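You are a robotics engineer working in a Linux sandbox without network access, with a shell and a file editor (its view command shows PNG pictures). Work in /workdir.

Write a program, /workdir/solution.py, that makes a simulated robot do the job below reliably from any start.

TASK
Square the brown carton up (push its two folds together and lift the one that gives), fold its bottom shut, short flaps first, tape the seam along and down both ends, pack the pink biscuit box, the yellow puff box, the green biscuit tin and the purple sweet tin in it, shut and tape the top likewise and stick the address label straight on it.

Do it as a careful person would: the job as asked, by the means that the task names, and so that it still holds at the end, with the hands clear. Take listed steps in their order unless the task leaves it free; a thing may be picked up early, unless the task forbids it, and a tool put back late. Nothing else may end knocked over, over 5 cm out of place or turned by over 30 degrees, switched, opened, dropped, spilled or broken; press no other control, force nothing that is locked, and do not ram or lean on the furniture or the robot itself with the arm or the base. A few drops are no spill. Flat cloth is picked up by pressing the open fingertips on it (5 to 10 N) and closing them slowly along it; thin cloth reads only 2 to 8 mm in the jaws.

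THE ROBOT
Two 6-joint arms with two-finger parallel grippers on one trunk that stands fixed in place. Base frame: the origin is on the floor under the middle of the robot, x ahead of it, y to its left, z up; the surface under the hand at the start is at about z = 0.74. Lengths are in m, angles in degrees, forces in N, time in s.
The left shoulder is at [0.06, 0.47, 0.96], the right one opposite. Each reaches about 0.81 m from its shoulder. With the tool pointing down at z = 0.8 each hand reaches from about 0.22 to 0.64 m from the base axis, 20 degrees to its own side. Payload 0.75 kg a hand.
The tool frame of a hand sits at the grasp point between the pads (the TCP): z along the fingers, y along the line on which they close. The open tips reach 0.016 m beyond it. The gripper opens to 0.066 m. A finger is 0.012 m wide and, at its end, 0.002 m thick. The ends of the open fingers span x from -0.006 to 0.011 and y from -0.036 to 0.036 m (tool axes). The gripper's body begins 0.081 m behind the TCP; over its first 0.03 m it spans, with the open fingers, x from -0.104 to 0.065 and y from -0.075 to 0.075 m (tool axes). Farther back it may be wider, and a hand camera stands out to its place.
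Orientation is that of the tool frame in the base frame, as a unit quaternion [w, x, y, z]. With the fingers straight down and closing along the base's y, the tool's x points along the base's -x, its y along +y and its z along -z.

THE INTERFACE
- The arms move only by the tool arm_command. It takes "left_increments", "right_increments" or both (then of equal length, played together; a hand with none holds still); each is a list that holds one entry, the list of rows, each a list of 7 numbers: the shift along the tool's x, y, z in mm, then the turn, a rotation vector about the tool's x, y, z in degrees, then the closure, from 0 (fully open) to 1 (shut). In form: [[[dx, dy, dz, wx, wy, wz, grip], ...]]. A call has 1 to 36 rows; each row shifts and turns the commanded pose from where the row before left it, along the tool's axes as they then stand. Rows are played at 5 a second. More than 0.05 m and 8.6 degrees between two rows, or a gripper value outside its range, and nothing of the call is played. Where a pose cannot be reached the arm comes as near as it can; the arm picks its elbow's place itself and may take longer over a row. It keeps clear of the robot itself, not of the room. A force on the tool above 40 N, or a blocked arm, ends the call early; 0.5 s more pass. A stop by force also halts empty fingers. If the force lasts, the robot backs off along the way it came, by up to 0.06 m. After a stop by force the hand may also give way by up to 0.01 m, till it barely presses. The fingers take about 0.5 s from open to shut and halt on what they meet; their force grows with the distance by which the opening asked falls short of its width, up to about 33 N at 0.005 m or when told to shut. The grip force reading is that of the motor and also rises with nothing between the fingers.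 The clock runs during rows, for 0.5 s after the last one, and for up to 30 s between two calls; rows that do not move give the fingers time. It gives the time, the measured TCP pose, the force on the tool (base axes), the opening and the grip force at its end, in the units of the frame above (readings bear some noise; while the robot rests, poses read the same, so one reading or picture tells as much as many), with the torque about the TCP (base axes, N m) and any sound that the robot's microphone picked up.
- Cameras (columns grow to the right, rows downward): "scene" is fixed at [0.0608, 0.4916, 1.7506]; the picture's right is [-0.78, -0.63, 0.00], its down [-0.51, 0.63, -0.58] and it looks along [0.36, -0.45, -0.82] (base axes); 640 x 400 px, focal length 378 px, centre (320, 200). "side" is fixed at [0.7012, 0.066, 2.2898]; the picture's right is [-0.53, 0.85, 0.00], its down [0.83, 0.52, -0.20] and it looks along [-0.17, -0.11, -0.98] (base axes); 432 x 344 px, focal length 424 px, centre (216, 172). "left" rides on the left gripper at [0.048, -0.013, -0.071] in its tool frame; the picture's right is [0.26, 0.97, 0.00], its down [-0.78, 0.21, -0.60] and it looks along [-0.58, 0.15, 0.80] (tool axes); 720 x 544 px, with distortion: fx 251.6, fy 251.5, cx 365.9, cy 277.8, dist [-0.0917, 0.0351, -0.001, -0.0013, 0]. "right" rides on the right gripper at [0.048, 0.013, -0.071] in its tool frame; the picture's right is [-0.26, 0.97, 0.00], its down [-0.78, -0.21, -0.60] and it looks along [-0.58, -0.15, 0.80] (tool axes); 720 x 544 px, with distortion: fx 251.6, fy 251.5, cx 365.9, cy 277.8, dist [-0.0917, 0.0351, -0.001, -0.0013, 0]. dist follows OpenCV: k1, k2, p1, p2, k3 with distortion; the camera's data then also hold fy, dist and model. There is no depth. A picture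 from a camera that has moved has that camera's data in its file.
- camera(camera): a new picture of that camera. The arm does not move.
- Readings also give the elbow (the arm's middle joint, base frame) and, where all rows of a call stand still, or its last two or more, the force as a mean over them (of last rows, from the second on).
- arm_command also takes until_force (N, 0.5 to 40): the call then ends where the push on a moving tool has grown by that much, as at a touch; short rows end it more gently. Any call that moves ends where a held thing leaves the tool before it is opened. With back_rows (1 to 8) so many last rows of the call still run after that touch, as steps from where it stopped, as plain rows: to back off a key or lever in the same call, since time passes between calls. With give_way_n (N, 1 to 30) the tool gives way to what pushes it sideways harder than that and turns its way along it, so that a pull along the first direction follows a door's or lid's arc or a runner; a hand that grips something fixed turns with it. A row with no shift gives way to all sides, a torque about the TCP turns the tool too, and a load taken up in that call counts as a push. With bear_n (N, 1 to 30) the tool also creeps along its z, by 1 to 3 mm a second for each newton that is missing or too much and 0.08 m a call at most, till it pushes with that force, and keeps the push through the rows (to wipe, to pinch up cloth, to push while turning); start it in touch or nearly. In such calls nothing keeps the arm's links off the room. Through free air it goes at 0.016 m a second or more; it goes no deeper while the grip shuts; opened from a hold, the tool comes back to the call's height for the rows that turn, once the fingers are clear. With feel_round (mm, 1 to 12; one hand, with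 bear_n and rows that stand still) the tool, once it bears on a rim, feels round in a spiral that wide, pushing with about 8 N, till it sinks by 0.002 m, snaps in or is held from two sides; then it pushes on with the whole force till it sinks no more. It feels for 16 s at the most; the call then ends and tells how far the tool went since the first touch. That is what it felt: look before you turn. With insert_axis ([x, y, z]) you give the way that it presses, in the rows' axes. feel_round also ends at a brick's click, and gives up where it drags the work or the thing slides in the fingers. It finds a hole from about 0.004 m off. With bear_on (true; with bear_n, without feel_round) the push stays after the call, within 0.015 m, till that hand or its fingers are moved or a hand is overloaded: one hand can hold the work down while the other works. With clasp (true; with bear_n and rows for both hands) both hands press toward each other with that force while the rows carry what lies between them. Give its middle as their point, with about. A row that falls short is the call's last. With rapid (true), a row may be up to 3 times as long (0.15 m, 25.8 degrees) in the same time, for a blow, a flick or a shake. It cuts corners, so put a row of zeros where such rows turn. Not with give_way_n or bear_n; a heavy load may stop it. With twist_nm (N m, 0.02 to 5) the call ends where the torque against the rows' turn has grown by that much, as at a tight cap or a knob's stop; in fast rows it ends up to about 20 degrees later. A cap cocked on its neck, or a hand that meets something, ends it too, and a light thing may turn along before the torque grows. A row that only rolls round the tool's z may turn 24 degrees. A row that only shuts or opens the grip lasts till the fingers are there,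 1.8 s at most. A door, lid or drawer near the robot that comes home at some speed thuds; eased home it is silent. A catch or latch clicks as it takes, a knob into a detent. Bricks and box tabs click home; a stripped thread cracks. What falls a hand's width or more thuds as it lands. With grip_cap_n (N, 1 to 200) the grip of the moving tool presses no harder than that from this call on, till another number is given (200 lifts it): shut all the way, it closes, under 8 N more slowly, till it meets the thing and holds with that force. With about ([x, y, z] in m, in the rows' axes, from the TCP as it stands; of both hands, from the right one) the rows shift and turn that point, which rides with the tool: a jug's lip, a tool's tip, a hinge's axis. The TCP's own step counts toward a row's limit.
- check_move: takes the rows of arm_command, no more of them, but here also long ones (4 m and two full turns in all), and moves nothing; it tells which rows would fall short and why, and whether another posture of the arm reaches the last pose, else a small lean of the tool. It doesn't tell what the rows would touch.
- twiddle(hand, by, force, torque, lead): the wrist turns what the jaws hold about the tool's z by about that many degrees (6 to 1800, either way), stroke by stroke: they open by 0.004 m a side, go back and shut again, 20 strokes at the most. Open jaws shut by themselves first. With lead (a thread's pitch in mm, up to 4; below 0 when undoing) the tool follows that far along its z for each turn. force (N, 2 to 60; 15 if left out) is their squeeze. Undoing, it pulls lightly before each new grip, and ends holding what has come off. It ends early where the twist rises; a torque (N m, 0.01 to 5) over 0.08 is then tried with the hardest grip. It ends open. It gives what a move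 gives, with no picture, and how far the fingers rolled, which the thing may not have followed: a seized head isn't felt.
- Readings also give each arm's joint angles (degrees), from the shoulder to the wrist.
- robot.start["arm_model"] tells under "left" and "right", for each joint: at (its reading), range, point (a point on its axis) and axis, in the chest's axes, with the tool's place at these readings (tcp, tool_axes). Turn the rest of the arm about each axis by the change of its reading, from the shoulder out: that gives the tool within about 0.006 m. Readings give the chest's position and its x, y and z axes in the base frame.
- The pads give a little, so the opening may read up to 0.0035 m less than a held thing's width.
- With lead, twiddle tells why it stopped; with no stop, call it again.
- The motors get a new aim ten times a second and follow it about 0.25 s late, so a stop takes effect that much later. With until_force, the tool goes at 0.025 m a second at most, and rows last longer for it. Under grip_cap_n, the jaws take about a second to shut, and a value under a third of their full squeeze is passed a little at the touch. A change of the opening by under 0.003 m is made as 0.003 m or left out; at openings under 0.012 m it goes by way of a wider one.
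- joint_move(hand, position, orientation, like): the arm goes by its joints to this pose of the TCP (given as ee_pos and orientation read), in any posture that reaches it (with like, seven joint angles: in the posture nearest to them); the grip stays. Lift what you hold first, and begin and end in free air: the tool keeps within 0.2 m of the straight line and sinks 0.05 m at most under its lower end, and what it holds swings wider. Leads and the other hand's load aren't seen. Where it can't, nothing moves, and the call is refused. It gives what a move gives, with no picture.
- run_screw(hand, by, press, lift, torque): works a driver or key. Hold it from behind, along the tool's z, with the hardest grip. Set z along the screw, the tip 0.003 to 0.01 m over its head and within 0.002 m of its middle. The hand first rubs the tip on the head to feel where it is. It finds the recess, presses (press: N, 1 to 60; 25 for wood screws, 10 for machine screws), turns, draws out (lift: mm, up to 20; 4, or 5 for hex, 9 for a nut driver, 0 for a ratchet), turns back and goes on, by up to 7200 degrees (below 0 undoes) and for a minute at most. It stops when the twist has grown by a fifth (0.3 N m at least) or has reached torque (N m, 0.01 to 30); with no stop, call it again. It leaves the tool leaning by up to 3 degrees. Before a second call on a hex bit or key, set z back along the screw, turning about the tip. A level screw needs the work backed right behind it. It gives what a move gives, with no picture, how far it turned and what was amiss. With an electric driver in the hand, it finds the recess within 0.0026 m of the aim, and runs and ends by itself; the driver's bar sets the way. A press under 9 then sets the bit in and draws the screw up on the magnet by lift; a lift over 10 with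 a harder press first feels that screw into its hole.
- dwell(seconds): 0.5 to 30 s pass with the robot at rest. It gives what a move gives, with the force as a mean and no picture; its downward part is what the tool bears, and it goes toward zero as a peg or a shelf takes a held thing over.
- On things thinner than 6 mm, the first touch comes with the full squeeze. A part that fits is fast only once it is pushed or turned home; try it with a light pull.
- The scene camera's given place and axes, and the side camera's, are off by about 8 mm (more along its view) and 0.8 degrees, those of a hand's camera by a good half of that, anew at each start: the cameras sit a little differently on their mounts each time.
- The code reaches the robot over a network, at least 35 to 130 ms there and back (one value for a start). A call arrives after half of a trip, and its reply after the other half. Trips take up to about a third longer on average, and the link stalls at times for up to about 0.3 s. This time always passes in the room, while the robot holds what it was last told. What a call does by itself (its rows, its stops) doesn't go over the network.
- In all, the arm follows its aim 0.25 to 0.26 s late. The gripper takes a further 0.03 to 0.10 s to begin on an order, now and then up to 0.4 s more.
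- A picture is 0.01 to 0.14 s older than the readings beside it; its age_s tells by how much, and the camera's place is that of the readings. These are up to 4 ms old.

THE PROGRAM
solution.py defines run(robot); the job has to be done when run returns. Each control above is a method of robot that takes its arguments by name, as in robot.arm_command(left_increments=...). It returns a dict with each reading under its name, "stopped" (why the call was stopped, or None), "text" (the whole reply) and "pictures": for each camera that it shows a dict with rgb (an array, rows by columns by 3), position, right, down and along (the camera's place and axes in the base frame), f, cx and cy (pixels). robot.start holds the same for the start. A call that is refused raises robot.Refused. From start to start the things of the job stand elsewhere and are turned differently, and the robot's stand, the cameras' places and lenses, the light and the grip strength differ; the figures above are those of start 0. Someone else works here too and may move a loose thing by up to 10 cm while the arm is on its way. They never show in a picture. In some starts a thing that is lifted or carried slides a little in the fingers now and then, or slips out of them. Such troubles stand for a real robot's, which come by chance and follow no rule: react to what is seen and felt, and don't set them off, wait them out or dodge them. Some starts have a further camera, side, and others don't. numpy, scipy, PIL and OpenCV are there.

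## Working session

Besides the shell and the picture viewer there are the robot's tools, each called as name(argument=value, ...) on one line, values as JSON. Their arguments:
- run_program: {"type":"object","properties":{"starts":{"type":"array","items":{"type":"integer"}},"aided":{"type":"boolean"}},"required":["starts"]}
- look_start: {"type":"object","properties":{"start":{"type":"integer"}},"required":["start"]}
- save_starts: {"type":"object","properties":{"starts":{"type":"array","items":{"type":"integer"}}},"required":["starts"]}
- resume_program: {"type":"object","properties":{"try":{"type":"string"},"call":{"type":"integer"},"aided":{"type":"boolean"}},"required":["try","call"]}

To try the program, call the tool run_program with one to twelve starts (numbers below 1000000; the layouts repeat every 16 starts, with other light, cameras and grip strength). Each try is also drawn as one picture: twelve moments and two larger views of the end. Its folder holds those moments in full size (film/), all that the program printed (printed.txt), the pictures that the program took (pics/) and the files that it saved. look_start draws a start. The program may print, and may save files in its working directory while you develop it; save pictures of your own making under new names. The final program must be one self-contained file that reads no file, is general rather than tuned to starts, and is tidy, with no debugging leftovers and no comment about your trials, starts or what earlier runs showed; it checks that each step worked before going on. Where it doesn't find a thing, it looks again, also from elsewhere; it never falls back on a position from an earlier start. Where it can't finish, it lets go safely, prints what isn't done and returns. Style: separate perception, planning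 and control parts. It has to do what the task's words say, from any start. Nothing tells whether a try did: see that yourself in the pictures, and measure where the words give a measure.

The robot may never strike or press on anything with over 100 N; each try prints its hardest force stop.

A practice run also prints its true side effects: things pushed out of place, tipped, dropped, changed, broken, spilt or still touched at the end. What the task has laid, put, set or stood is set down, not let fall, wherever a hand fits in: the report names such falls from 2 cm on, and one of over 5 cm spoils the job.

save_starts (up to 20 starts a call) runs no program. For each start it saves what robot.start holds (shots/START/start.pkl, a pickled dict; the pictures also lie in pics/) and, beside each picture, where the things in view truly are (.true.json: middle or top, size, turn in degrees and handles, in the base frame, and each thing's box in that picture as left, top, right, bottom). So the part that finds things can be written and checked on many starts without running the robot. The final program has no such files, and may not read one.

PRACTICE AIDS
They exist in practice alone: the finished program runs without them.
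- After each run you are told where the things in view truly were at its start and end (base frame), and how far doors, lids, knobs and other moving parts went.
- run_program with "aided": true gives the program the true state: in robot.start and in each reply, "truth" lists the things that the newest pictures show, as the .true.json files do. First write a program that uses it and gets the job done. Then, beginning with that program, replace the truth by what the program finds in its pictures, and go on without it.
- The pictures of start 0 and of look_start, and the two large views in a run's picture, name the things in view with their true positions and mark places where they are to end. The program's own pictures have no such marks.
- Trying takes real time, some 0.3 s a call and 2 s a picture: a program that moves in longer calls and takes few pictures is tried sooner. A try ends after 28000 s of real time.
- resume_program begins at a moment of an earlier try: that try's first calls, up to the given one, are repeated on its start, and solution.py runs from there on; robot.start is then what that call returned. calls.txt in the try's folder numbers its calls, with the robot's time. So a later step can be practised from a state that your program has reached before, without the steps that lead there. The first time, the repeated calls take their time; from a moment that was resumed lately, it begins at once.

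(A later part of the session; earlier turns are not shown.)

run_program(starts=[406,408], aided=true)

```text
start 406: the program ran to its end; ended at 1149 s after 850 calls; force stops 0; side effects: post puffs was dropped, not set down; post ping was dropped, not set down; post alua was dropped, not set down; picture: runs/135_start406/film.png
truly, at the start (base frame, m): brown carton middle [0.471, 0.01, 0.742], turned -116.0 degrees; pink biscuit box middle [0.491, 0.281, 0.766], turned 33.0 degrees; brown carton inside top [0.433, 0.028, 0.818], turned -116.0 degrees; yellow puff box middle [0.439, 0.361, 0.766], turned 33.0 degrees; green biscuit tin middle [0.582, 0.34, 0.766], turned 33.0 degrees; purple sweet tin middle [0.529, 0.42, 0.766], turned 33.0 degrees; address label middle [0.673, -0.36, 0.815], turned -92.0 degrees; brown carton back bottom flap middle [0.327, -0.086, 0.751], turned to 0.0 degrees (shut 90.0, open 0.0); order board middle [0.503, 0.346, 0.744], turned 33.0 degrees; brown carton back wall middle [0.404, -0.125, 0.751], turned to 178.0 degrees (shut 90.0, open 0.0); brown carton front bottom flap middle [0.393, 0.048, 0.742], turned to 0.0 degrees (shut 90.0, open 0.0); brown carton left bottom flap middle [0.412, 0.078, 0.748], turned to 0.0 degrees (shut 90.0, open 0.0); brown carton back top flap middle [0.482, -0.163, 0.751], turned to 0.0 degrees (shut 90.0, open 0.0); brown carton left wall middle [0.486, 0.041, 0.748], turned to 2.0 degrees (shut 90.0, open 0.0); brown carton front top flap middle [0.548, -0.028, 0.742], turned to 0.0 degrees (shut 90.0, open 0.0); brown carton left top flap middle [0.56, 0.005, 0.748], turned to 0.0 degrees (shut 90.0, open 0.0)
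truly, at the end (base frame, m): brown carton middle [0.451, -0.019, 0.79], turned -89.0 degrees; pink biscuit box middle [0.449, 0.165, 0.758], turned 52.0 degrees; brown carton inside top [0.374, -0.02, 0.748], turned -89.0 degrees; yellow puff box middle [0.389, 0.188, 0.766], turned 55.0 degrees; green biscuit tin middle [0.382, -0.032, 0.762], turned 32.0 degrees; purple sweet tin middle [0.471, 0.237, 0.775], turned -26.0 degrees; address label middle [0.673, -0.36, 0.815], turned -92.0 degrees; brown carton right top flap middle [0.377, -0.135, 0.872], turned to -0.0 degrees (shut 90.0, open 0.0); blue tape gun middle [0.467, -0.375, 0.769], turned 11.0 degrees; order board middle [0.503, 0.346, 0.744], turned 33.0 degrees; brown carton left top flap middle [0.372, 0.087, 0.872], turned to 1.4 degrees (shut 90.0, open 0.0); brown carton right wall middle [0.377, -0.135, 0.79], turned to 87.4 degrees (shut 90.0, open 0.0); brown carton left wall middle [0.372, 0.088, 0.79], turned to 87.4 degrees (shut 90.0, open 0.0); brown carton front top flap middle [0.472, -0.018, 0.87], turned to -32.5 degrees (shut 90.0, open 0.0); brown carton back top flap middle [0.276, -0.029, 0.869], turned to -35.4 degrees (shut 90.0, open 0.0); label feeder middle [0.699, -0.361, 0.777], turned -92.0 degrees
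truly, parts that move: brown carton back bottom flap turns from 90 (shut) to 0 (open) degrees: 0 at the start, -0.9 to 90.5 on the way, 90.3 at the end; brown carton back wall turns from 90 (shut) to 0 (open) degrees: 178 at the start, 45 to 178 on the way, 92.6 at the end; brown carton front bottom flap turns from 90 (shut) to 0 (open) degrees: 0 at the start, -0.7 to 90.5 on the way, 90.3 at the end; brown carton left bottom flap turns from 90 (shut) to 0 (open) degrees: 0 at the start, -0.5 to 162.8 on the way, 92.3 at the end; brown carton back top flap turns from 90 (shut) to 0 (open) degrees: 0 at the start, -73.9 to 3.6 on the way, -35.4 at the end; brown carton left wall turns from 90 (shut) to 0 (open) degrees: 2 at the start, 2 to 135 on the way, 87.4 at the end; brown carton front top flap turns from 90 (shut) to 0 (open) degrees: 0 at the start, -68.4 to 1 on the way, -32.5 at the end; brown carton left top flap turns from 90 (shut) to 0 (open) degrees: 0 at the start, 0 to 3.4 on the way, 1.4 at the end

start 408: the program ran to its end; ended at 1207 s after 896 calls; force stops 1, the hardest at 43 N; side effects: none; picture: runs/135_start408/film.png
truly, at the start (base frame, m): brown carton middle [0.342, 0.026, 0.742], turned -60.0 degrees; pink biscuit box middle [0.287, 0.351, 0.766], turned 0.0 degrees; brown carton inside top [0.306, 0.005, 0.818], turned -60.0 degrees; yellow puff box middle [0.288, 0.447, 0.766], turned 0.0 degrees; green biscuit tin middle [0.395, 0.351, 0.766], turned 0.0 degrees; purple sweet tin middle [0.396, 0.447, 0.766], turned 0.0 degrees; address label middle [0.558, -0.341, 0.815], turned -89.0 degrees; brown carton left bottom flap middle [0.253, 0.015, 0.748], turned to 0.0 degrees (shut 90.0, open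 0.0); order board middle [0.333, 0.399, 0.744], turned 0.0 degrees; brown carton left wall middle [0.324, 0.056, 0.748], turned to 2.0 degrees (shut 90.0, open 0.0); brown carton front bottom flap middle [0.267, -0.017, 0.742], turned to 0.0 degrees (shut 90.0, open 0.0); brown carton left top flap middle [0.396, 0.098, 0.748], turned to 0.0 degrees (shut 90.0, open 0.0); brown carton front top flap middle [0.417, 0.069, 0.742], turned to 0.0 degrees (shut 90.0, open 0.0); brown carton back bottom flap middle [0.342, -0.147, 0.751], turned to 0.0 degrees (shut 90.0, open 0.0); brown carton back wall middle [0.417, -0.104, 0.751], turned to 178.0 degrees (shut 90.0, open 0.0); brown carton right bottom flap middle [0.363, -0.175, 0.744], turned to -0.0 degrees (shut 90.0, open 0.0)
truly, at the end (base frame, m): brown carton middle [0.452, -0.021, 0.79], turned -92.0 degrees; pink biscuit box middle [0.412, -0.02, 0.765], turned -90.0 degrees; brown carton inside top [0.375, -0.019, 0.748], turned -92.0 degrees; yellow puff box middle [0.326, -0.029, 0.765], turned -92.0 degrees; green biscuit tin middle [0.4, -0.036, 0.802], turned 0.0 degrees; purple sweet tin middle [0.337, -0.026, 0.811], turned -58.0 degrees; address label middle [0.559, -0.341, 0.815], turned -89.0 degrees; blue tape gun middle [0.376, -0.375, 0.769], turned 8.0 degrees; brown carton right top flap middle [0.372, -0.134, 0.872], turned to -0.0 degrees (shut 90.0, open 0.0); order board middle [0.333, 0.399, 0.744], turned 0.0 degrees; brown carton left top flap middle [0.378, 0.09, 0.872], turned to -0.0 degrees (shut 90.0, open 0.0); brown carton right wall middle [0.372, -0.134, 0.79], turned to 87.4 degrees (shut 90.0, open 0.0); label feeder middle [0.585, -0.341, 0.777], turned -89.0 degrees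; brown carton left wall middle [0.378, 0.09, 0.79], turned to 87.4 degrees (shut 90.0, open 0.0); brown carton front top flap middle [0.472, -0.022, 0.87], turned to -31.8 degrees (shut 90.0, open 0.0); brown carton back top flap middle [0.277, -0.023, 0.87], turned to -33.6 degrees (shut 90.0, open 0.0)
truly, parts that move: brown carton left bottom flap turns from 90 (shut) to 0 (open) degrees: 0 at the start, -0.1 to 163.5 on the way, 89.9 at the end; brown carton left wall turns from 90 (shut) to 0 (open) degrees: 2 at the start, 2 to 135 on the way, 87.4 at the end; brown carton front bottom flap turns from 90 (shut) to 0 (open) degrees: 0 at the start, 0 to 90.5 on the way, 90.3 at the end; brown carton left top flap turns from 90 (shut) to 0 (open) degrees: 0 at the start, 0 to 0 on the way, -0 at the end; brown carton front top flap turns from 90 (shut) to 0 (open) degrees: 0 at the start, -67.7 to 2.1 on the way, -31.8 at the end; brown carton back bottom flap turns from 90 (shut) to 0 (open) degrees: 0 at the start, 0 to 90.4 on the way, 90.3 at the end; brown carton back wall turns from 90 (shut) to 0 (open) degrees: 178 at the start, 45 to 178 on the way, 92.6 at the end; brown carton right bottom flap turns from 90 (shut) to 0 (open) degrees: -0 at the start, -0.2 to 164.9 on the way, 89.9 at the end
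```

```bash
cd /workdir/runs; for d in 135_*; do echo $d; grep -E "^(DROP|LANDED|FAILED|END)|TROUBLE|Error" $d/log.txt | grep -v dropped | sed -E 's/ +/ /g; s/\[\(.*//' | cut -c1-130; done; cd /workdir/dev; ./mk final
```

```text
135_start406
DROP [0.443 0.171 0.954]
LANDED pink biscuit box true [0.448, 0.169, 0.758] yaw 47.0 tilt 0 in rim [ 0.08 0.192 -0.081]
 TROUBLE 377 stopped in row 8 (left hand): the held thing left the tool; the commanded pose is now the measured one 
LANDED pink biscuit box true [0.449, 0.165, 0.758] yaw 52.0 tilt 0 in rim [ 0.081 0.188 -0.081]
 TROUBLE 399 the pink biscuit box is not in the fingers 
LANDED pink biscuit box true [0.449, 0.165, 0.758] yaw 52.0 tilt 0 in rim [ 0.081 0.188 -0.081]
 TROUBLE 419 the pink biscuit box is not in the fingers 
LANDED pink biscuit box true [0.449, 0.165, 0.758] yaw 52.0 tilt 0 in rim [ 0.081 0.188 -0.081]
FAILED pink biscuit box
END pink biscuit box true [0.449, 0.165, 0.758] yaw 52.0 tilt 0 in rim [ 0.081 0.188 -0.081]
DROP [0.406 0.185 0.958]
LANDED yellow puff box true [0.389, 0.188, 0.766] yaw 55.0 tilt 90 in rim [ 0.022 0.213 -0.073]
 TROUBLE 483 the yellow puff box is not seen 
LANDED yellow puff box true [0.389, 0.188, 0.766] yaw 55.0 tilt 90 in rim [ 0.022 0.213 -0.073]
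 TROUBLE 524 the yellow puff box is not seen 
LANDED yellow puff box true [0.389, 0.188, 0.766] yaw 55.0 tilt 90 in rim [ 0.022 0.213 -0.073]
 TROUBLE 565 the yellow puff box is not seen 
LANDED yellow puff box true [0.389, 0.188, 0.766] yaw 55.0 tilt 90 in rim [ 0.022 0.213 -0.073]
FAILED yellow puff box
END yellow puff box true [0.389, 0.188, 0.766] yaw 55.0 tilt 90 in rim [ 0.022 0.213 -0.073]
 TROUBLE 586 the green biscuit tin is not in the fingers 
LANDED green biscuit tin true [0.507, 0.309, 0.766] yaw 32.0 tilt 0 in rim [ 0.143 0.331 -0.073]
DROP [ 0.378 -0.027 0.955]
LANDED green biscuit tin true [0.382, -0.032, 0.762] yaw 32.0 tilt 0 in rim [ 0.009 -0.007 -0.077]
 TROUBLE 652 the green biscuit tin is not seen 
LANDED green biscuit tin true [0.382, -0.032, 0.762] yaw 32.0 tilt 0 in rim [ 0.009 -0.007 -0.077]
 TROUBLE 693 the green biscuit tin is not seen 
LANDED green biscuit tin true [0.382, -0.032, 0.762] yaw 32.0 tilt 0 in rim [ 0.009 -0.007 -0.077]
FAILED green biscuit tin
END green biscuit tin true [0.382, -0.032, 0.762] yaw 32.0 tilt 0 in rim [ 0.009 -0.007 -0.077]
DROP [0.461 0.219 0.942]
LANDED purple sweet tin true [0.471, 0.237, 0.775] yaw -26.0 tilt 87 in rim [ 0.105 0.26 -0.064]
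 TROUBLE 757 the purple sweet tin is not seen 
LANDED purple sweet tin true [0.471, 0.237, 0.775] yaw -26.0 tilt 87 in rim [ 0.105 0.26 -0.064]
 TROUBLE 798 the purple sweet tin is not seen 
LANDED purple sweet tin true [0.471, 0.237, 0.775] yaw -26.0 tilt 87 in rim [ 0.105 0.26 -0.064]
 TROUBLE 839 the purple sweet tin is not seen 
LANDED purple sweet tin true [0.471, 0.237, 0.775] yaw -26.0 tilt 87 in rim [ 0.105 0.26 -0.064]
FAILED purple sweet tin
END purple sweet tin true [0.471, 0.237, 0.775] yaw -26.0 tilt 87 in rim [ 0.105 0.26 -0.064]
135_start408
 TROUBLE 307 the tape does not cover the seam and both ends 
DROP [0.335 0.17 0.972]
LANDED pink biscuit box true [0.334, 0.177, 0.758] yaw -36.0 tilt 0 in rim [-0.039 0.197 -0.081]
DROP [ 0.389 -0.019 0.862]
LANDED pink biscuit box true [0.389, -0.025, 0.765] yaw -91.0 tilt 0 in rim [ 0.016 -0.005 -0.074]
END pink biscuit box true [0.4, -0.02, 0.765] yaw -92.0 tilt 0 in rim [ 0.027 -0. -0.074]
DROP [0.333 0.216 0.951]
LANDED yellow puff box true [0.321, 0.208, 0.758] yaw -47.0 tilt 0 in rim [-0.052 0.228 -0.081]
DROP [ 0.365 -0.016 0.91 ]
LANDED yellow puff box true [0.326, -0.029, 0.765] yaw -92.0 tilt 0 in rim [-0.047 -0.009 -0.074]
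 TROUBLE 590 the yellow puff box is not seen 
LANDED yellow puff box true [0.326, -0.029, 0.765] yaw -92.0 tilt 0 in rim [-0.047 -0.009 -0.074]
 TROUBLE 631 the yellow puff box is not seen 
LANDED yellow puff box true [0.326, -0.029, 0.765] yaw -92.0 tilt 0 in rim [-0.047 -0.009 -0.074]
FAILED yellow puff box
END yellow puff box true [0.326, -0.029, 0.765] yaw -92.0 tilt 0 in rim [-0.047 -0.009 -0.074]
DROP [0.385 0.193 0.957]
LANDED green biscuit tin true [0.379, 0.174, 0.758] yaw 0.0 tilt 0 in rim [ 0.006 0.194 -0.081]
DROP [ 0.393 -0.019 0.872]
LANDED green biscuit tin true [0.393, -0.026, 0.802] yaw 0.0 tilt 0 in rim [ 0.02 -0.006 -0.036]
 TROUBLE 702 stopped in row 5 (left hand): the force on the tool passed its limit at 43 N (the readings are from after the stop); 
LANDED green biscuit tin true [0.4, -0.036, 0.802] yaw 0.0 tilt 0 in rim [ 0.027 -0.016 -0.036]
 TROUBLE 745 the green biscuit tin is not seen 
LANDED green biscuit tin true [0.4, -0.036, 0.802] yaw 0.0 tilt 0 in rim [ 0.027 -0.016 -0.036]
FAILED green biscuit tin
END green biscuit tin true [0.4, -0.036, 0.802] yaw 0.0 tilt 0 in rim [ 0.027 -0.016 -0.036]
DROP [0.386 0.196 0.962]
LANDED purple sweet tin true [0.382, 0.181, 0.758] yaw 0.0 tilt 0 in rim [ 0.009 0.201 -0.081]
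DROP [ 0.363 -0.019 0.912]
LANDED purple sweet tin true [0.337, -0.026, 0.811] yaw -58.0 tilt 88 in rim [-0.036 -0.006 -0.027]
 TROUBLE 844 the purple sweet tin is not seen 
LANDED purple sweet tin true [0.337, -0.026, 0.811] yaw -58.0 tilt 88 in rim [-0.036 -0.006 -0.027]
 TROUBLE 885 the purple sweet tin is not seen 
LANDED purple sweet tin true [0.337, -0.026, 0.811] yaw -58.0 tilt 88 in rim [-0.036 -0.006 -0.027]
FAILED purple sweet tin
END purple sweet tin true [0.337, -0.026, 0.811] yaw -58.0 tilt 88 in rim [-0.036 -0.006 -0.027]
```

```bash
cd /workdir; cmp solution.py dev/final_134.py && echo same; wc -l solution.py; ls dev | head -100; ls /workdir
```

```text
same
2084 solution.py
a_geom.py
b_vision.py
b_zplan.py
bak
bak2
bak3
base0.py
c_control.py
cal.pkl
cal0.py
cal1.py
cal2.py
cal3.py
cals.pkl
d_job.py
drop
dry.py
dry2.py
dv.py
e1.py
e10.py
e11.py
e12.py
e13.py
e14.py
e2.py
e3.py
e4.py
e5.py
e6.py
e7.py
e8.py
e9.py
ed.py
ends.py
final_134.py
fr.py
fr2.py
gs.txt
gunout_f.pkl
gunout_n.pkl
gunset.pkl
harness.py
hyp0.pkl
hyp1.pkl
last
lg
mk
mont.py
mv.py
old_d_task.txt
old_harness.txt
q1.py
q10.py
q11.py
q12.py
q13.py
q14.py
q15.py
q16.py
q17.py
q18.py
q19.py
q2.py
q20.py
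q21.py
q22.py
q23.py
q24.py
q25.py
q26.py
q27.py
q28.py
q29.py
q3.py
q30.py
q31.py
q32.py
q33.py
q4.py
q5.py
q6.py
q7.py
q8.py
q9.py
rl
sm
stiff.py
t.py
t1.py
t2.py
t3.py
x1.py
x10.py
x11.py
x12.py
x13.py
x2.py
x3.py
x4.py
__pycache__
dev
pics
runs
shots
solution.py
start0
v
```

run_program(starts=[310,311,312,313,314,315,316,317,318,319])

```text
start 310: the program ran to its end; ended at 906 s after 538 calls; force stops 0; side effects: none; picture: runs/136_start310/film.png
truly, at the start (base frame, m): brown carton middle [0.471, 0.01, 0.742], turned -116.0 degrees; pink biscuit box middle [0.492, 0.281, 0.766], turned 33.0 degrees; brown carton inside top [0.433, 0.028, 0.818], turned -116.0 degrees; yellow puff box middle [0.439, 0.361, 0.766], turned 33.0 degrees; green biscuit tin middle [0.582, 0.34, 0.766], turned 33.0 degrees; purple sweet tin middle [0.53, 0.42, 0.766], turned 33.0 degrees; address label middle [0.673, -0.36, 0.815], turned -92.0 degrees; order board middle [0.503, 0.346, 0.744], turned 33.0 degrees; brown carton back bottom flap middle [0.327, -0.087, 0.751], turned to 0.0 degrees (shut 90.0, open 0.0); brown carton left bottom flap middle [0.412, 0.078, 0.748], turned to 0.0 degrees (shut 90.0, open 0.0); brown carton back wall middle [0.404, -0.125, 0.751], turned to 178.0 degrees (shut 90.0, open 0.0); brown carton front bottom flap middle [0.393, 0.048, 0.742], turned to 0.0 degrees (shut 90.0, open 0.0); brown carton left wall middle [0.486, 0.041, 0.748], turned to 2.0 degrees (shut 90.0, open 0.0); brown carton back top flap middle [0.482, -0.163, 0.751], turned to 0.0 degrees (shut 90.0, open 0.0); brown carton left top flap middle [0.56, 0.004, 0.748], turned to 0.0 degrees (shut 90.0, open 0.0); brown carton front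 top flap middle [0.548, -0.029, 0.742], turned to 0.0 degrees (shut 90.0, open 0.0)
truly, at the end (base frame, m): brown carton middle [0.452, 0.016, 0.79], turned -40.0 degrees; pink biscuit box middle [0.428, -0.017, 0.765], turned 140.0 degrees; brown carton inside top [0.403, -0.043, 0.748], turned -40.0 degrees; yellow puff box middle [0.385, -0.071, 0.765], turned 140.0 degrees; green biscuit tin middle [0.431, -0.023, 0.802], turned 84.0 degrees; purple sweet tin middle [0.39, -0.069, 0.802], turned 84.0 degrees; address label middle [0.383, -0.067, 0.84], turned 51.0 degrees; blue tape gun middle [0.467, -0.374, 0.769], turned 10.0 degrees; order board middle [0.503, 0.346, 0.744], turned 33.0 degrees; brown carton right top flap middle [0.461, -0.094, 0.83], turned to 96.6 degrees (shut 90.0, open 0.0); brown carton back top flap middle [0.383, -0.077, 0.838], turned to 90.4 degrees (shut 90.0, open 0.0); brown carton back wall middle [0.358, -0.106, 0.79], turned to 92.4 degrees (shut 90.0, open 0.0); brown carton right wall middle [0.491, -0.117, 0.79], turned to 87.6 degrees (shut 90.0, open 0.0); brown carton front top flap middle [0.427, -0.014, 0.838], turned to 90.1 degrees (shut 90.0, open 0.0); brown carton back bottom flap middle [0.383, -0.077, 0.742], turned to 90.0 degrees (shut 90.0, open 0.0); label feeder middle [0.699, -0.361, 0.777], turned -92.0 degrees
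truly, parts that move: brown carton back bottom flap turns from 90 (shut) to 0 (open) degrees: 0 at the start, -1 to 90.5 on the way, 90 at the end; brown carton left bottom flap turns from 90 (shut) to 0 (open) degrees: 0 at the start, -0.7 to 165.2 on the way, 89.7 at the end; brown carton back wall turns from 90 (shut) to 0 (open) degrees: 178 at the start, 45 to 178 on the way, 92.4 at the end; brown carton front bottom flap turns from 90 (shut) to 0 (open) degrees: 0 at the start, -1.1 to 90.5 on the way, 90 at the end; brown carton left wall turns from 90 (shut) to 0 (open) degrees: 2 at the start, 2 to 135 on the way, 87.6 at the end; brown carton back top flap turns from 90 (shut) to 0 (open) degrees: 0 at the start, -74.4 to 90.5 on the way, 90.4 at the end; brown carton left top flap turns from 90 (shut) to 0 (open) degrees: 0 at the start, 0 to 166.5 on the way, 95.7 at the end; brown carton front top flap turns from 90 (shut) to 0 (open) degrees: 0 at the start, -67.7 to 90.5 on the way, 90.1 at the end
The carton is packed, taped and labelled.

start 311: the program ran to its end; ended at 884 s after 545 calls; force stops 0; side effects: none; picture: runs/136_start311/film.png
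truly, at the start (base frame, m): brown carton middle [0.311, 0.059, 0.742], turned -63.0 degrees; pink biscuit box middle [0.456, 0.376, 0.766], turned 152.0 degrees; brown carton inside top [0.274, 0.04, 0.818], turned -63.0 degrees; yellow puff box middle [0.412, 0.291, 0.766], turned 152.0 degrees; green biscuit tin middle [0.361, 0.426, 0.766], turned 152.0 degrees; purple sweet tin middle [0.316, 0.341, 0.766], turned 152.0 degrees; address label middle [0.569, -0.416, 0.815], turned -97.0 degrees; brown carton front bottom flap middle [0.235, 0.019, 0.742], turned to 0.0 degrees (shut 90.0, open 0.0); brown carton left bottom flap middle [0.222, 0.052, 0.748], turned to 0.0 degrees (shut 90.0, open 0.0); brown carton left wall middle [0.295, 0.09, 0.748], turned to 2.0 degrees (shut 90.0, open 0.0); brown carton back bottom flap middle [0.304, -0.114, 0.751], turned to 0.0 degrees (shut 90.0, open 0.0); brown carton back wall middle [0.38, -0.074, 0.751], turned to 178.0 degrees (shut 90.0, open 0.0); brown carton front top flap middle [0.388, 0.099, 0.742], turned to 0.0 degrees (shut 90.0, open 0.0); brown carton left top flap middle [0.368, 0.128, 0.748], turned to 0.0 degrees (shut 90.0, open 0.0); brown carton back top flap middle [0.457, -0.034, 0.751], turned to 0.0 degrees (shut 90.0, open 0.0); order board middle [0.394, 0.355, 0.744], turned 152.0 degrees
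truly, at the end (base frame, m): brown carton middle [0.443, 0.023, 0.79], turned -38.0 degrees; pink biscuit box middle [0.421, -0.01, 0.765], turned 139.0 degrees; yellow puff box middle [0.377, -0.065, 0.765], turned 141.0 degrees; green biscuit tin middle [0.422, -0.013, 0.802], turned -156.0 degrees; purple sweet tin middle [0.384, -0.062, 0.802], turned -156.0 degrees; address label middle [0.383, -0.061, 0.84], turned 53.0 degrees; blue tape gun middle [0.367, -0.392, 0.769], turned 8.0 degrees; order board middle [0.394, 0.355, 0.744], turned 152.0 degrees; label feeder middle [0.595, -0.419, 0.777], turned -97.0 degrees; brown carton right top flap middle [0.456, -0.086, 0.83], turned to 96.3 degrees (shut 90.0, open 0.0); brown carton back top flap middle [0.377, -0.072, 0.838], turned to 90.4 degrees (shut 90.0, open 0.0); brown carton back wall middle [0.353, -0.102, 0.79], turned to 92.5 degrees (shut 90.0, open 0.0); brown carton right wall middle [0.486, -0.109, 0.79], turned to 87.5 degrees (shut 90.0, open 0.0); brown carton front top flap middle [0.42, -0.007, 0.838], turned to 90.4 degrees (shut 90.0, open 0.0); brown carton back bottom flap middle [0.377, -0.072, 0.742], turned to 90.0 degrees (shut 90.0, open 0.0); brown carton left top flap middle [0.341, 0.007, 0.831], turned to 95.2 degrees (shut 90.0, open 0.0)
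truly, parts that move: brown carton front bottom flap turns from 90 (shut) to 0 (open) degrees: 0 at the start, 0 to 90.5 on the way, 90 at the end; brown carton left bottom flap turns from 90 (shut) to 0 (open) degrees: 0 at the start, -0.1 to 167.6 on the way, 89.7 at the end; brown carton left wall turns from 90 (shut) to 0 (open) degrees: 2 at the start, 2 to 135 on the way, 87.5 at the end; brown carton back bottom flap turns from 90 (shut) to 0 (open) degrees: 0 at the start, 0 to 90.5 on the way, 90 at the end; brown carton back wall turns from 90 (shut) to 0 (open) degrees: 178 at the start, 45 to 178 on the way, 92.5 at the end; brown carton front top flap turns from 90 (shut) to 0 (open) degrees: 0 at the start, -69.9 to 90.4 on the way, 90.4 at the end; brown carton left top flap turns from 90 (shut) to 0 (open) degrees: 0 at the start, 0 to 164.8 on the way, 95.2 at the end; brown carton back top flap turns from 90 (shut) to 0 (open) degrees: 0 at the start, -72.5 to 90.5 on the way, 90.4 at the end
The carton is packed, taped and labelled.

start 312: the program ran to its end; ended at 902 s after 548 calls; force stops 0; side effects: none; picture: runs/136_start312/film.png
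truly, at the start (base frame, m): brown carton middle [0.342, 0.026, 0.742], turned -60.0 degrees; pink biscuit box middle [0.287, 0.351, 0.766], turned 0.0 degrees; brown carton inside top [0.305, 0.005, 0.818], turned -60.0 degrees; yellow puff box middle [0.288, 0.447, 0.766], turned 0.0 degrees; green biscuit tin middle [0.395, 0.351, 0.766], turned 0.0 degrees; purple sweet tin middle [0.396, 0.447, 0.766], turned 0.0 degrees; address label middle [0.559, -0.341, 0.815], turned -89.0 degrees; brown carton left bottom flap middle [0.253, 0.015, 0.748], turned to 0.0 degrees (shut 90.0, open 0.0); brown carton left wall middle [0.324, 0.057, 0.748], turned to 2.0 degrees (shut 90.0, open 0.0); brown carton front bottom flap middle [0.267, -0.017, 0.742], turned to 0.0 degrees (shut 90.0, open 0.0); brown carton left top flap middle [0.396, 0.098, 0.748], turned to 0.0 degrees (shut 90.0, open 0.0); brown carton front top flap middle [0.417, 0.07, 0.742], turned to 0.0 degrees (shut 90.0, open 0.0); order board middle [0.332, 0.399, 0.744], turned 0.0 degrees; brown carton back bottom flap middle [0.343, -0.147, 0.751], turned to 0.0 degrees (shut 90.0, open 0.0); brown carton back wall middle [0.417, -0.103, 0.751], turned to 178.0 degrees (shut 90.0, open 0.0); brown carton right bottom flap middle [0.364, -0.175, 0.744], turned to -0.0 degrees (shut 90.0, open 0.0)
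truly, at the end (base frame, m): brown carton middle [0.442, 0.016, 0.79], turned -39.0 degrees; pink biscuit box middle [0.422, -0.019, 0.765], turned -39.0 degrees; yellow puff box middle [0.376, -0.072, 0.765], turned -38.0 degrees; green biscuit tin middle [0.422, -0.024, 0.802], turned 50.0 degrees; purple sweet tin middle [0.384, -0.07, 0.802], turned 52.0 degrees; address label middle [0.377, -0.067, 0.84], turned 52.0 degrees; blue tape gun middle [0.359, -0.378, 0.769], turned 8.0 degrees; order board middle [0.332, 0.399, 0.744], turned 0.0 degrees; label feeder middle [0.585, -0.341, 0.777], turned -89.0 degrees; brown carton right top flap middle [0.453, -0.094, 0.829], turned to 97.6 degrees (shut 90.0, open 0.0); brown carton back top flap middle [0.375, -0.078, 0.838], turned to 90.5 degrees (shut 90.0, open 0.0); brown carton back wall middle [0.351, -0.108, 0.79], turned to 92.5 degrees (shut 90.0, open 0.0); brown carton right wall middle [0.484, -0.116, 0.79], turned to 87.5 degrees (shut 90.0, open 0.0); brown carton front top flap middle [0.418, -0.014, 0.838], turned to 90.5 degrees (shut 90.0, open 0.0); brown carton back bottom flap middle [0.375, -0.078, 0.742], turned to 90.0 degrees (shut 90.0, open 0.0); brown carton left top flap middle [0.34, 0.001, 0.829], turned to 98.1 degrees (shut 90.0, open 0.0)
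truly, parts that move: brown carton left bottom flap turns from 90 (shut) to 0 (open) degrees: 0 at the start, 0 to 167.2 on the way, 89.7 at the end; brown carton left wall turns from 90 (shut) to 0 (open) degrees: 2 at the start, 2 to 135 on the way, 87.5 at the end; brown carton front bottom flap turns from 90 (shut) to 0 (open) degrees: 0 at the start, 0 to 90.5 on the way, 90 at the end; brown carton left top flap turns from 90 (shut) to 0 (open) degrees: 0 at the start, 0 to 163.9 on the way, 98.1 at the end; brown carton front top flap turns from 90 (shut) to 0 (open) degrees: 0 at the start, -65.6 to 90.5 on the way, 90.5 at the end; brown carton back bottom flap turns from 90 (shut) to 0 (open) degrees: 0 at the start, 0 to 90.5 on the way, 90 at the end; brown carton back wall turns from 90 (shut) to 0 (open) degrees: 178 at the start, 45 to 178 on the way, 92.5 at the end; brown carton right bottom flap turns from 90 (shut) to 0 (open) degrees: -0 at the start, -0.2 to 167.8 on the way, 89.7 at the end
The carton is packed, taped and labelled.

start 313: the program ran to its end; ended at 919 s after 551 calls; force stops 0; side effects: none; picture: runs/136_start313/film.png
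truly, at the start (base frame, m): brown carton middle [0.401, 0.11, 0.742], turned -117.0 degrees; pink biscuit box middle [0.434, 0.437, 0.766], turned 173.0 degrees; brown carton inside top [0.363, 0.129, 0.818], turned -117.0 degrees; yellow puff box middle [0.423, 0.342, 0.766], turned 173.0 degrees; green biscuit tin middle [0.327, 0.449, 0.766], turned 173.0 degrees; purple sweet tin middle [0.316, 0.354, 0.766], turned 173.0 degrees; address label middle [0.565, -0.326, 0.815], turned -85.0 degrees; brown carton back bottom flap middle [0.256, 0.015, 0.751], turned to 0.0 degrees (shut 90.0, open 0.0); brown carton back wall middle [0.333, -0.024, 0.751], turned to 178.0 degrees (shut 90.0, open 0.0); brown carton front bottom flap middle [0.324, 0.149, 0.742], turned to 0.0 degrees (shut 90.0, open 0.0); brown carton back top flap middle [0.41, -0.063, 0.751], turned to 0.0 degrees (shut 90.0, open 0.0); brown carton left bottom flap middle [0.343, 0.178, 0.748], turned to 0.0 degrees (shut 90.0, open 0.0); brown carton left wall middle [0.417, 0.141, 0.748], turned to 2.0 degrees (shut 90.0, open 0.0); brown carton front top flap middle [0.478, 0.071, 0.742], turned to 0.0 degrees (shut 90.0, open 0.0); brown carton left top flap middle [0.49, 0.104, 0.748], turned to 0.0 degrees (shut 90.0, open 0.0); order board middle [0.384, 0.394, 0.744], turned 173.0 degrees
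truly, at the end (base frame, m): brown carton middle [0.447, 0.021, 0.79], turned -40.0 degrees; pink biscuit box middle [0.423, -0.01, 0.765], turned 139.0 degrees; brown carton inside top [0.398, -0.037, 0.748], turned -40.0 degrees; yellow puff box middle [0.378, -0.064, 0.765], turned 140.0 degrees; green biscuit tin middle [0.424, -0.014, 0.802], turned -137.0 degrees; purple sweet tin middle [0.384, -0.061, 0.802], turned -137.0 degrees; address label middle [0.381, -0.06, 0.84], turned 50.0 degrees; blue tape gun middle [0.357, -0.372, 0.769], turned 8.0 degrees; order board middle [0.384, 0.394, 0.744], turned 173.0 degrees; label feeder middle [0.591, -0.323, 0.777], turned -85.0 degrees; brown carton right top flap middle [0.456, -0.089, 0.829], turned to 97.5 degrees (shut 90.0, open 0.0); brown carton back top flap middle [0.378, -0.071, 0.838], turned to 90.5 degrees (shut 90.0, open 0.0); brown carton back wall middle [0.353, -0.1, 0.79], turned to 92.6 degrees (shut 90.0, open 0.0); brown carton right wall middle [0.485, -0.112, 0.79], turned to 87.4 degrees (shut 90.0, open 0.0); brown carton front top flap middle [0.423, -0.008, 0.838], turned to 90.4 degrees (shut 90.0, open 0.0); brown carton back bottom flap middle [0.378, -0.071, 0.742], turned to 90.0 degrees (shut 90.0, open 0.0)
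truly, parts that move: brown carton back bottom flap turns from 90 (shut) to 0 (open) degrees: 0 at the start, 0 to 90.6 on the way, 90 at the end; brown carton back wall turns from 90 (shut) to 0 (open) degrees: 178 at the start, 45 to 178 on the way, 92.6 at the end; brown carton front bottom flap turns from 90 (shut) to 0 (open) degrees: 0 at the start, 0 to 90.5 on the way, 90 at the end; brown carton back top flap turns from 90 (shut) to 0 (open) degrees: 0 at the start, -72.9 to 90.5 on the way, 90.5 at the end; brown carton left bottom flap turns from 90 (shut) to 0 (open) degrees: 0 at the start, 0 to 162.3 on the way, 89.7 at the end; brown carton left wall turns from 90 (shut) to 0 (open) degrees: 2 at the start, 2 to 135 on the way, 87.4 at the end; brown carton front top flap turns from 90 (shut) to 0 (open) degrees: 0 at the start, -69.8 to 90.5 on the way, 90.4 at the end; brown carton left top flap turns from 90 (shut) to 0 (open) degrees: 0 at the start, 0 to 165.6 on the way, 96.4 at the end
The carton is packed, taped and labelled.

start 314: the program ran to its end; ended at 926 s after 545 calls; force stops 0; side effects: none; picture: runs/136_start314/film.png
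truly, at the start (base frame, m): brown carton middle [0.45, 0.045, 0.742], turned -90.0 degrees; pink biscuit box middle [0.356, 0.342, 0.766], turned -11.0 degrees; brown carton inside top [0.407, 0.045, 0.818], turned -90.0 degrees; yellow puff box middle [0.374, 0.437, 0.766], turned -11.0 degrees; green biscuit tin middle [0.462, 0.322, 0.766], turned -11.0 degrees; purple sweet tin middle [0.48, 0.416, 0.766], turned -11.0 degrees; address label middle [0.654, -0.345, 0.815], turned -90.0 degrees; order board middle [0.409, 0.381, 0.744], turned -11.0 degrees; brown carton front bottom flap middle [0.363, 0.045, 0.742], turned to 0.0 degrees (shut 90.0, open 0.0); brown carton left bottom flap middle [0.367, 0.08, 0.748], turned to 0.0 degrees (shut 90.0, open 0.0); brown carton back bottom flap middle [0.363, -0.105, 0.751], turned to 0.0 degrees (shut 90.0, open 0.0); brown carton left wall middle [0.45, 0.08, 0.748], turned to 2.0 degrees (shut 90.0, open 0.0); brown carton back wall middle [0.45, -0.105, 0.751], turned to 178.0 degrees (shut 90.0, open 0.0); brown carton left top flap middle [0.532, 0.08, 0.748], turned to 0.0 degrees (shut 90.0, open 0.0); brown carton front top flap middle [0.536, 0.045, 0.742], turned to 0.0 degrees (shut 90.0, open 0.0); brown carton back top flap middle [0.536, -0.105, 0.751], turned to 0.0 degrees (shut 90.0, open 0.0)
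truly, at the end (base frame, m): brown carton middle [0.454, 0.021, 0.79], turned -40.0 degrees; pink biscuit box middle [0.431, -0.012, 0.765], turned -41.0 degrees; brown carton inside top [0.405, -0.038, 0.748], turned -40.0 degrees; yellow puff box middle [0.385, -0.065, 0.765], turned -39.0 degrees; green biscuit tin middle [0.435, -0.02, 0.802], turned 38.0 degrees; purple sweet tin middle [0.394, -0.068, 0.802], turned 40.0 degrees; address label middle [0.389, -0.061, 0.84], turned 50.0 degrees; blue tape gun middle [0.452, -0.376, 0.769], turned 9.0 degrees; order board middle [0.409, 0.381, 0.744], turned -11.0 degrees; brown carton right top flap middle [0.463, -0.089, 0.828], turned to 98.6 degrees (shut 90.0, open 0.0); brown carton back top flap middle [0.385, -0.072, 0.838], turned to 90.5 degrees (shut 90.0, open 0.0); brown carton back wall middle [0.36, -0.101, 0.79], turned to 92.5 degrees (shut 90.0, open 0.0); brown carton right wall middle [0.493, -0.112, 0.79], turned to 87.5 degrees (shut 90.0, open 0.0); label feeder middle [0.68, -0.345, 0.777], turned -90.0 degrees; brown carton front top flap middle [0.43, -0.009, 0.838], turned to 90.5 degrees (shut 90.0, open 0.0); brown carton back bottom flap middle [0.385, -0.072, 0.742], turned to 90.0 degrees (shut 90.0, open 0.0)
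truly, parts that move: brown carton front bottom flap turns from 90 (shut) to 0 (open) degrees: 0 at the start, -0.7 to 90.5 on the way, 90 at the end; brown carton left bottom flap turns from 90 (shut) to 0 (open) degrees: 0 at the start, 0 to 164 on the way, 89.7 at the end; brown carton back bottom flap turns from 90 (shut) to 0 (open) degrees: 0 at the start, -0.3 to 90.5 on the way, 90 at the end; brown carton left wall turns from 90 (shut) to 0 (open) degrees: 2 at the start, 2 to 135 on the way, 87.5 at the end; brown carton back wall turns from 90 (shut) to 0 (open) degrees: 178 at the start, 45 to 178 on the way, 92.5 at the end; brown carton left top flap turns from 90 (shut) to 0 (open) degrees: 0 at the start, 0 to 166.9 on the way, 99.4 at the end; brown carton front top flap turns from 90 (shut) to 0 (open) degrees: 0 at the start, -65.9 to 90.6 on the way, 90.5 at the end; brown carton back top flap turns from 90 (shut) to 0 (open) degrees: 0 at the start, -74.9 to 90.5 on the way, 90.5 at the end
The carton is packed, taped and labelled.

start 315: the program ran to its end; ended at 886 s after 545 calls; force stops 0; side effects: none; picture: runs/136_start315/film.png
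truly, at the start (base frame, m): brown carton middle [0.397, -0.093, 0.742], turned -82.0 degrees; pink biscuit box middle [0.44, 0.286, 0.766], turned 80.0 degrees; brown carton inside top [0.355, -0.098, 0.818], turned -82.0 degrees; yellow puff box middle [0.346, 0.304, 0.766], turned 80.0 degrees; green biscuit tin middle [0.46, 0.392, 0.766], turned 80.0 degrees; purple sweet tin middle [0.365, 0.41, 0.766], turned 80.0 degrees; address label middle [0.575, -0.398, 0.815], turned -90.0 degrees; brown carton left bottom flap middle [0.31, -0.069, 0.748], turned to 0.0 degrees (shut 90.0, open 0.0); brown carton left wall middle [0.392, -0.058, 0.748], turned to 2.0 degrees (shut 90.0, open 0.0); order board middle [0.401, 0.339, 0.744], turned 80.0 degrees; brown carton front bottom flap middle [0.311, -0.104, 0.742], turned to 0.0 degrees (shut 90.0, open 0.0); brown carton left top flap middle [0.474, -0.047, 0.748], turned to 0.0 degrees (shut 90.0, open 0.0); brown carton front top flap middle [0.482, -0.081, 0.742], turned to 0.0 degrees (shut 90.0, open 0.0); brown carton back wall middle [0.417, -0.241, 0.751], turned to 178.0 degrees (shut 90.0, open 0.0); brown carton back bottom flap middle [0.332, -0.253, 0.751], turned to 0.0 degrees (shut 90.0, open 0.0); brown carton back top flap middle [0.503, -0.229, 0.751], turned to 0.0 degrees (shut 90.0, open 0.0)
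truly, at the end (base frame, m): brown carton middle [0.448, 0.021, 0.79], turned -39.0 degrees; pink biscuit box middle [0.421, -0.012, 0.765], turned 140.0 degrees; brown carton inside top [0.399, -0.038, 0.748], turned -39.0 degrees; yellow puff box middle [0.38, -0.066, 0.765], turned 140.0 degrees; green biscuit tin middle [0.427, -0.019, 0.802], turned 128.0 degrees; purple sweet tin middle [0.387, -0.066, 0.802], turned 133.0 degrees; address label middle [0.382, -0.061, 0.84], turned 51.0 degrees; order board middle [0.401, 0.339, 0.744], turned 80.0 degrees; blue tape gun middle [0.361, -0.471, 0.769], turned 8.0 degrees; label feeder middle [0.601, -0.398, 0.777], turned -90.0 degrees; brown carton right top flap middle [0.458, -0.088, 0.831], turned to 95.5 degrees (shut 90.0, open 0.0); brown carton back top flap middle [0.38, -0.072, 0.838], turned to 90.4 degrees (shut 90.0, open 0.0); brown carton back wall middle [0.356, -0.101, 0.79], turned to 92.6 degrees (shut 90.0, open 0.0); brown carton right wall middle [0.488, -0.111, 0.79], turned to 87.4 degrees (shut 90.0, open 0.0); brown carton front top flap middle [0.424, -0.008, 0.838], turned to 90.4 degrees (shut 90.0, open 0.0); brown carton back bottom flap middle [0.38, -0.072, 0.742], turned to 90.0 degrees (shut 90.0, open 0.0)
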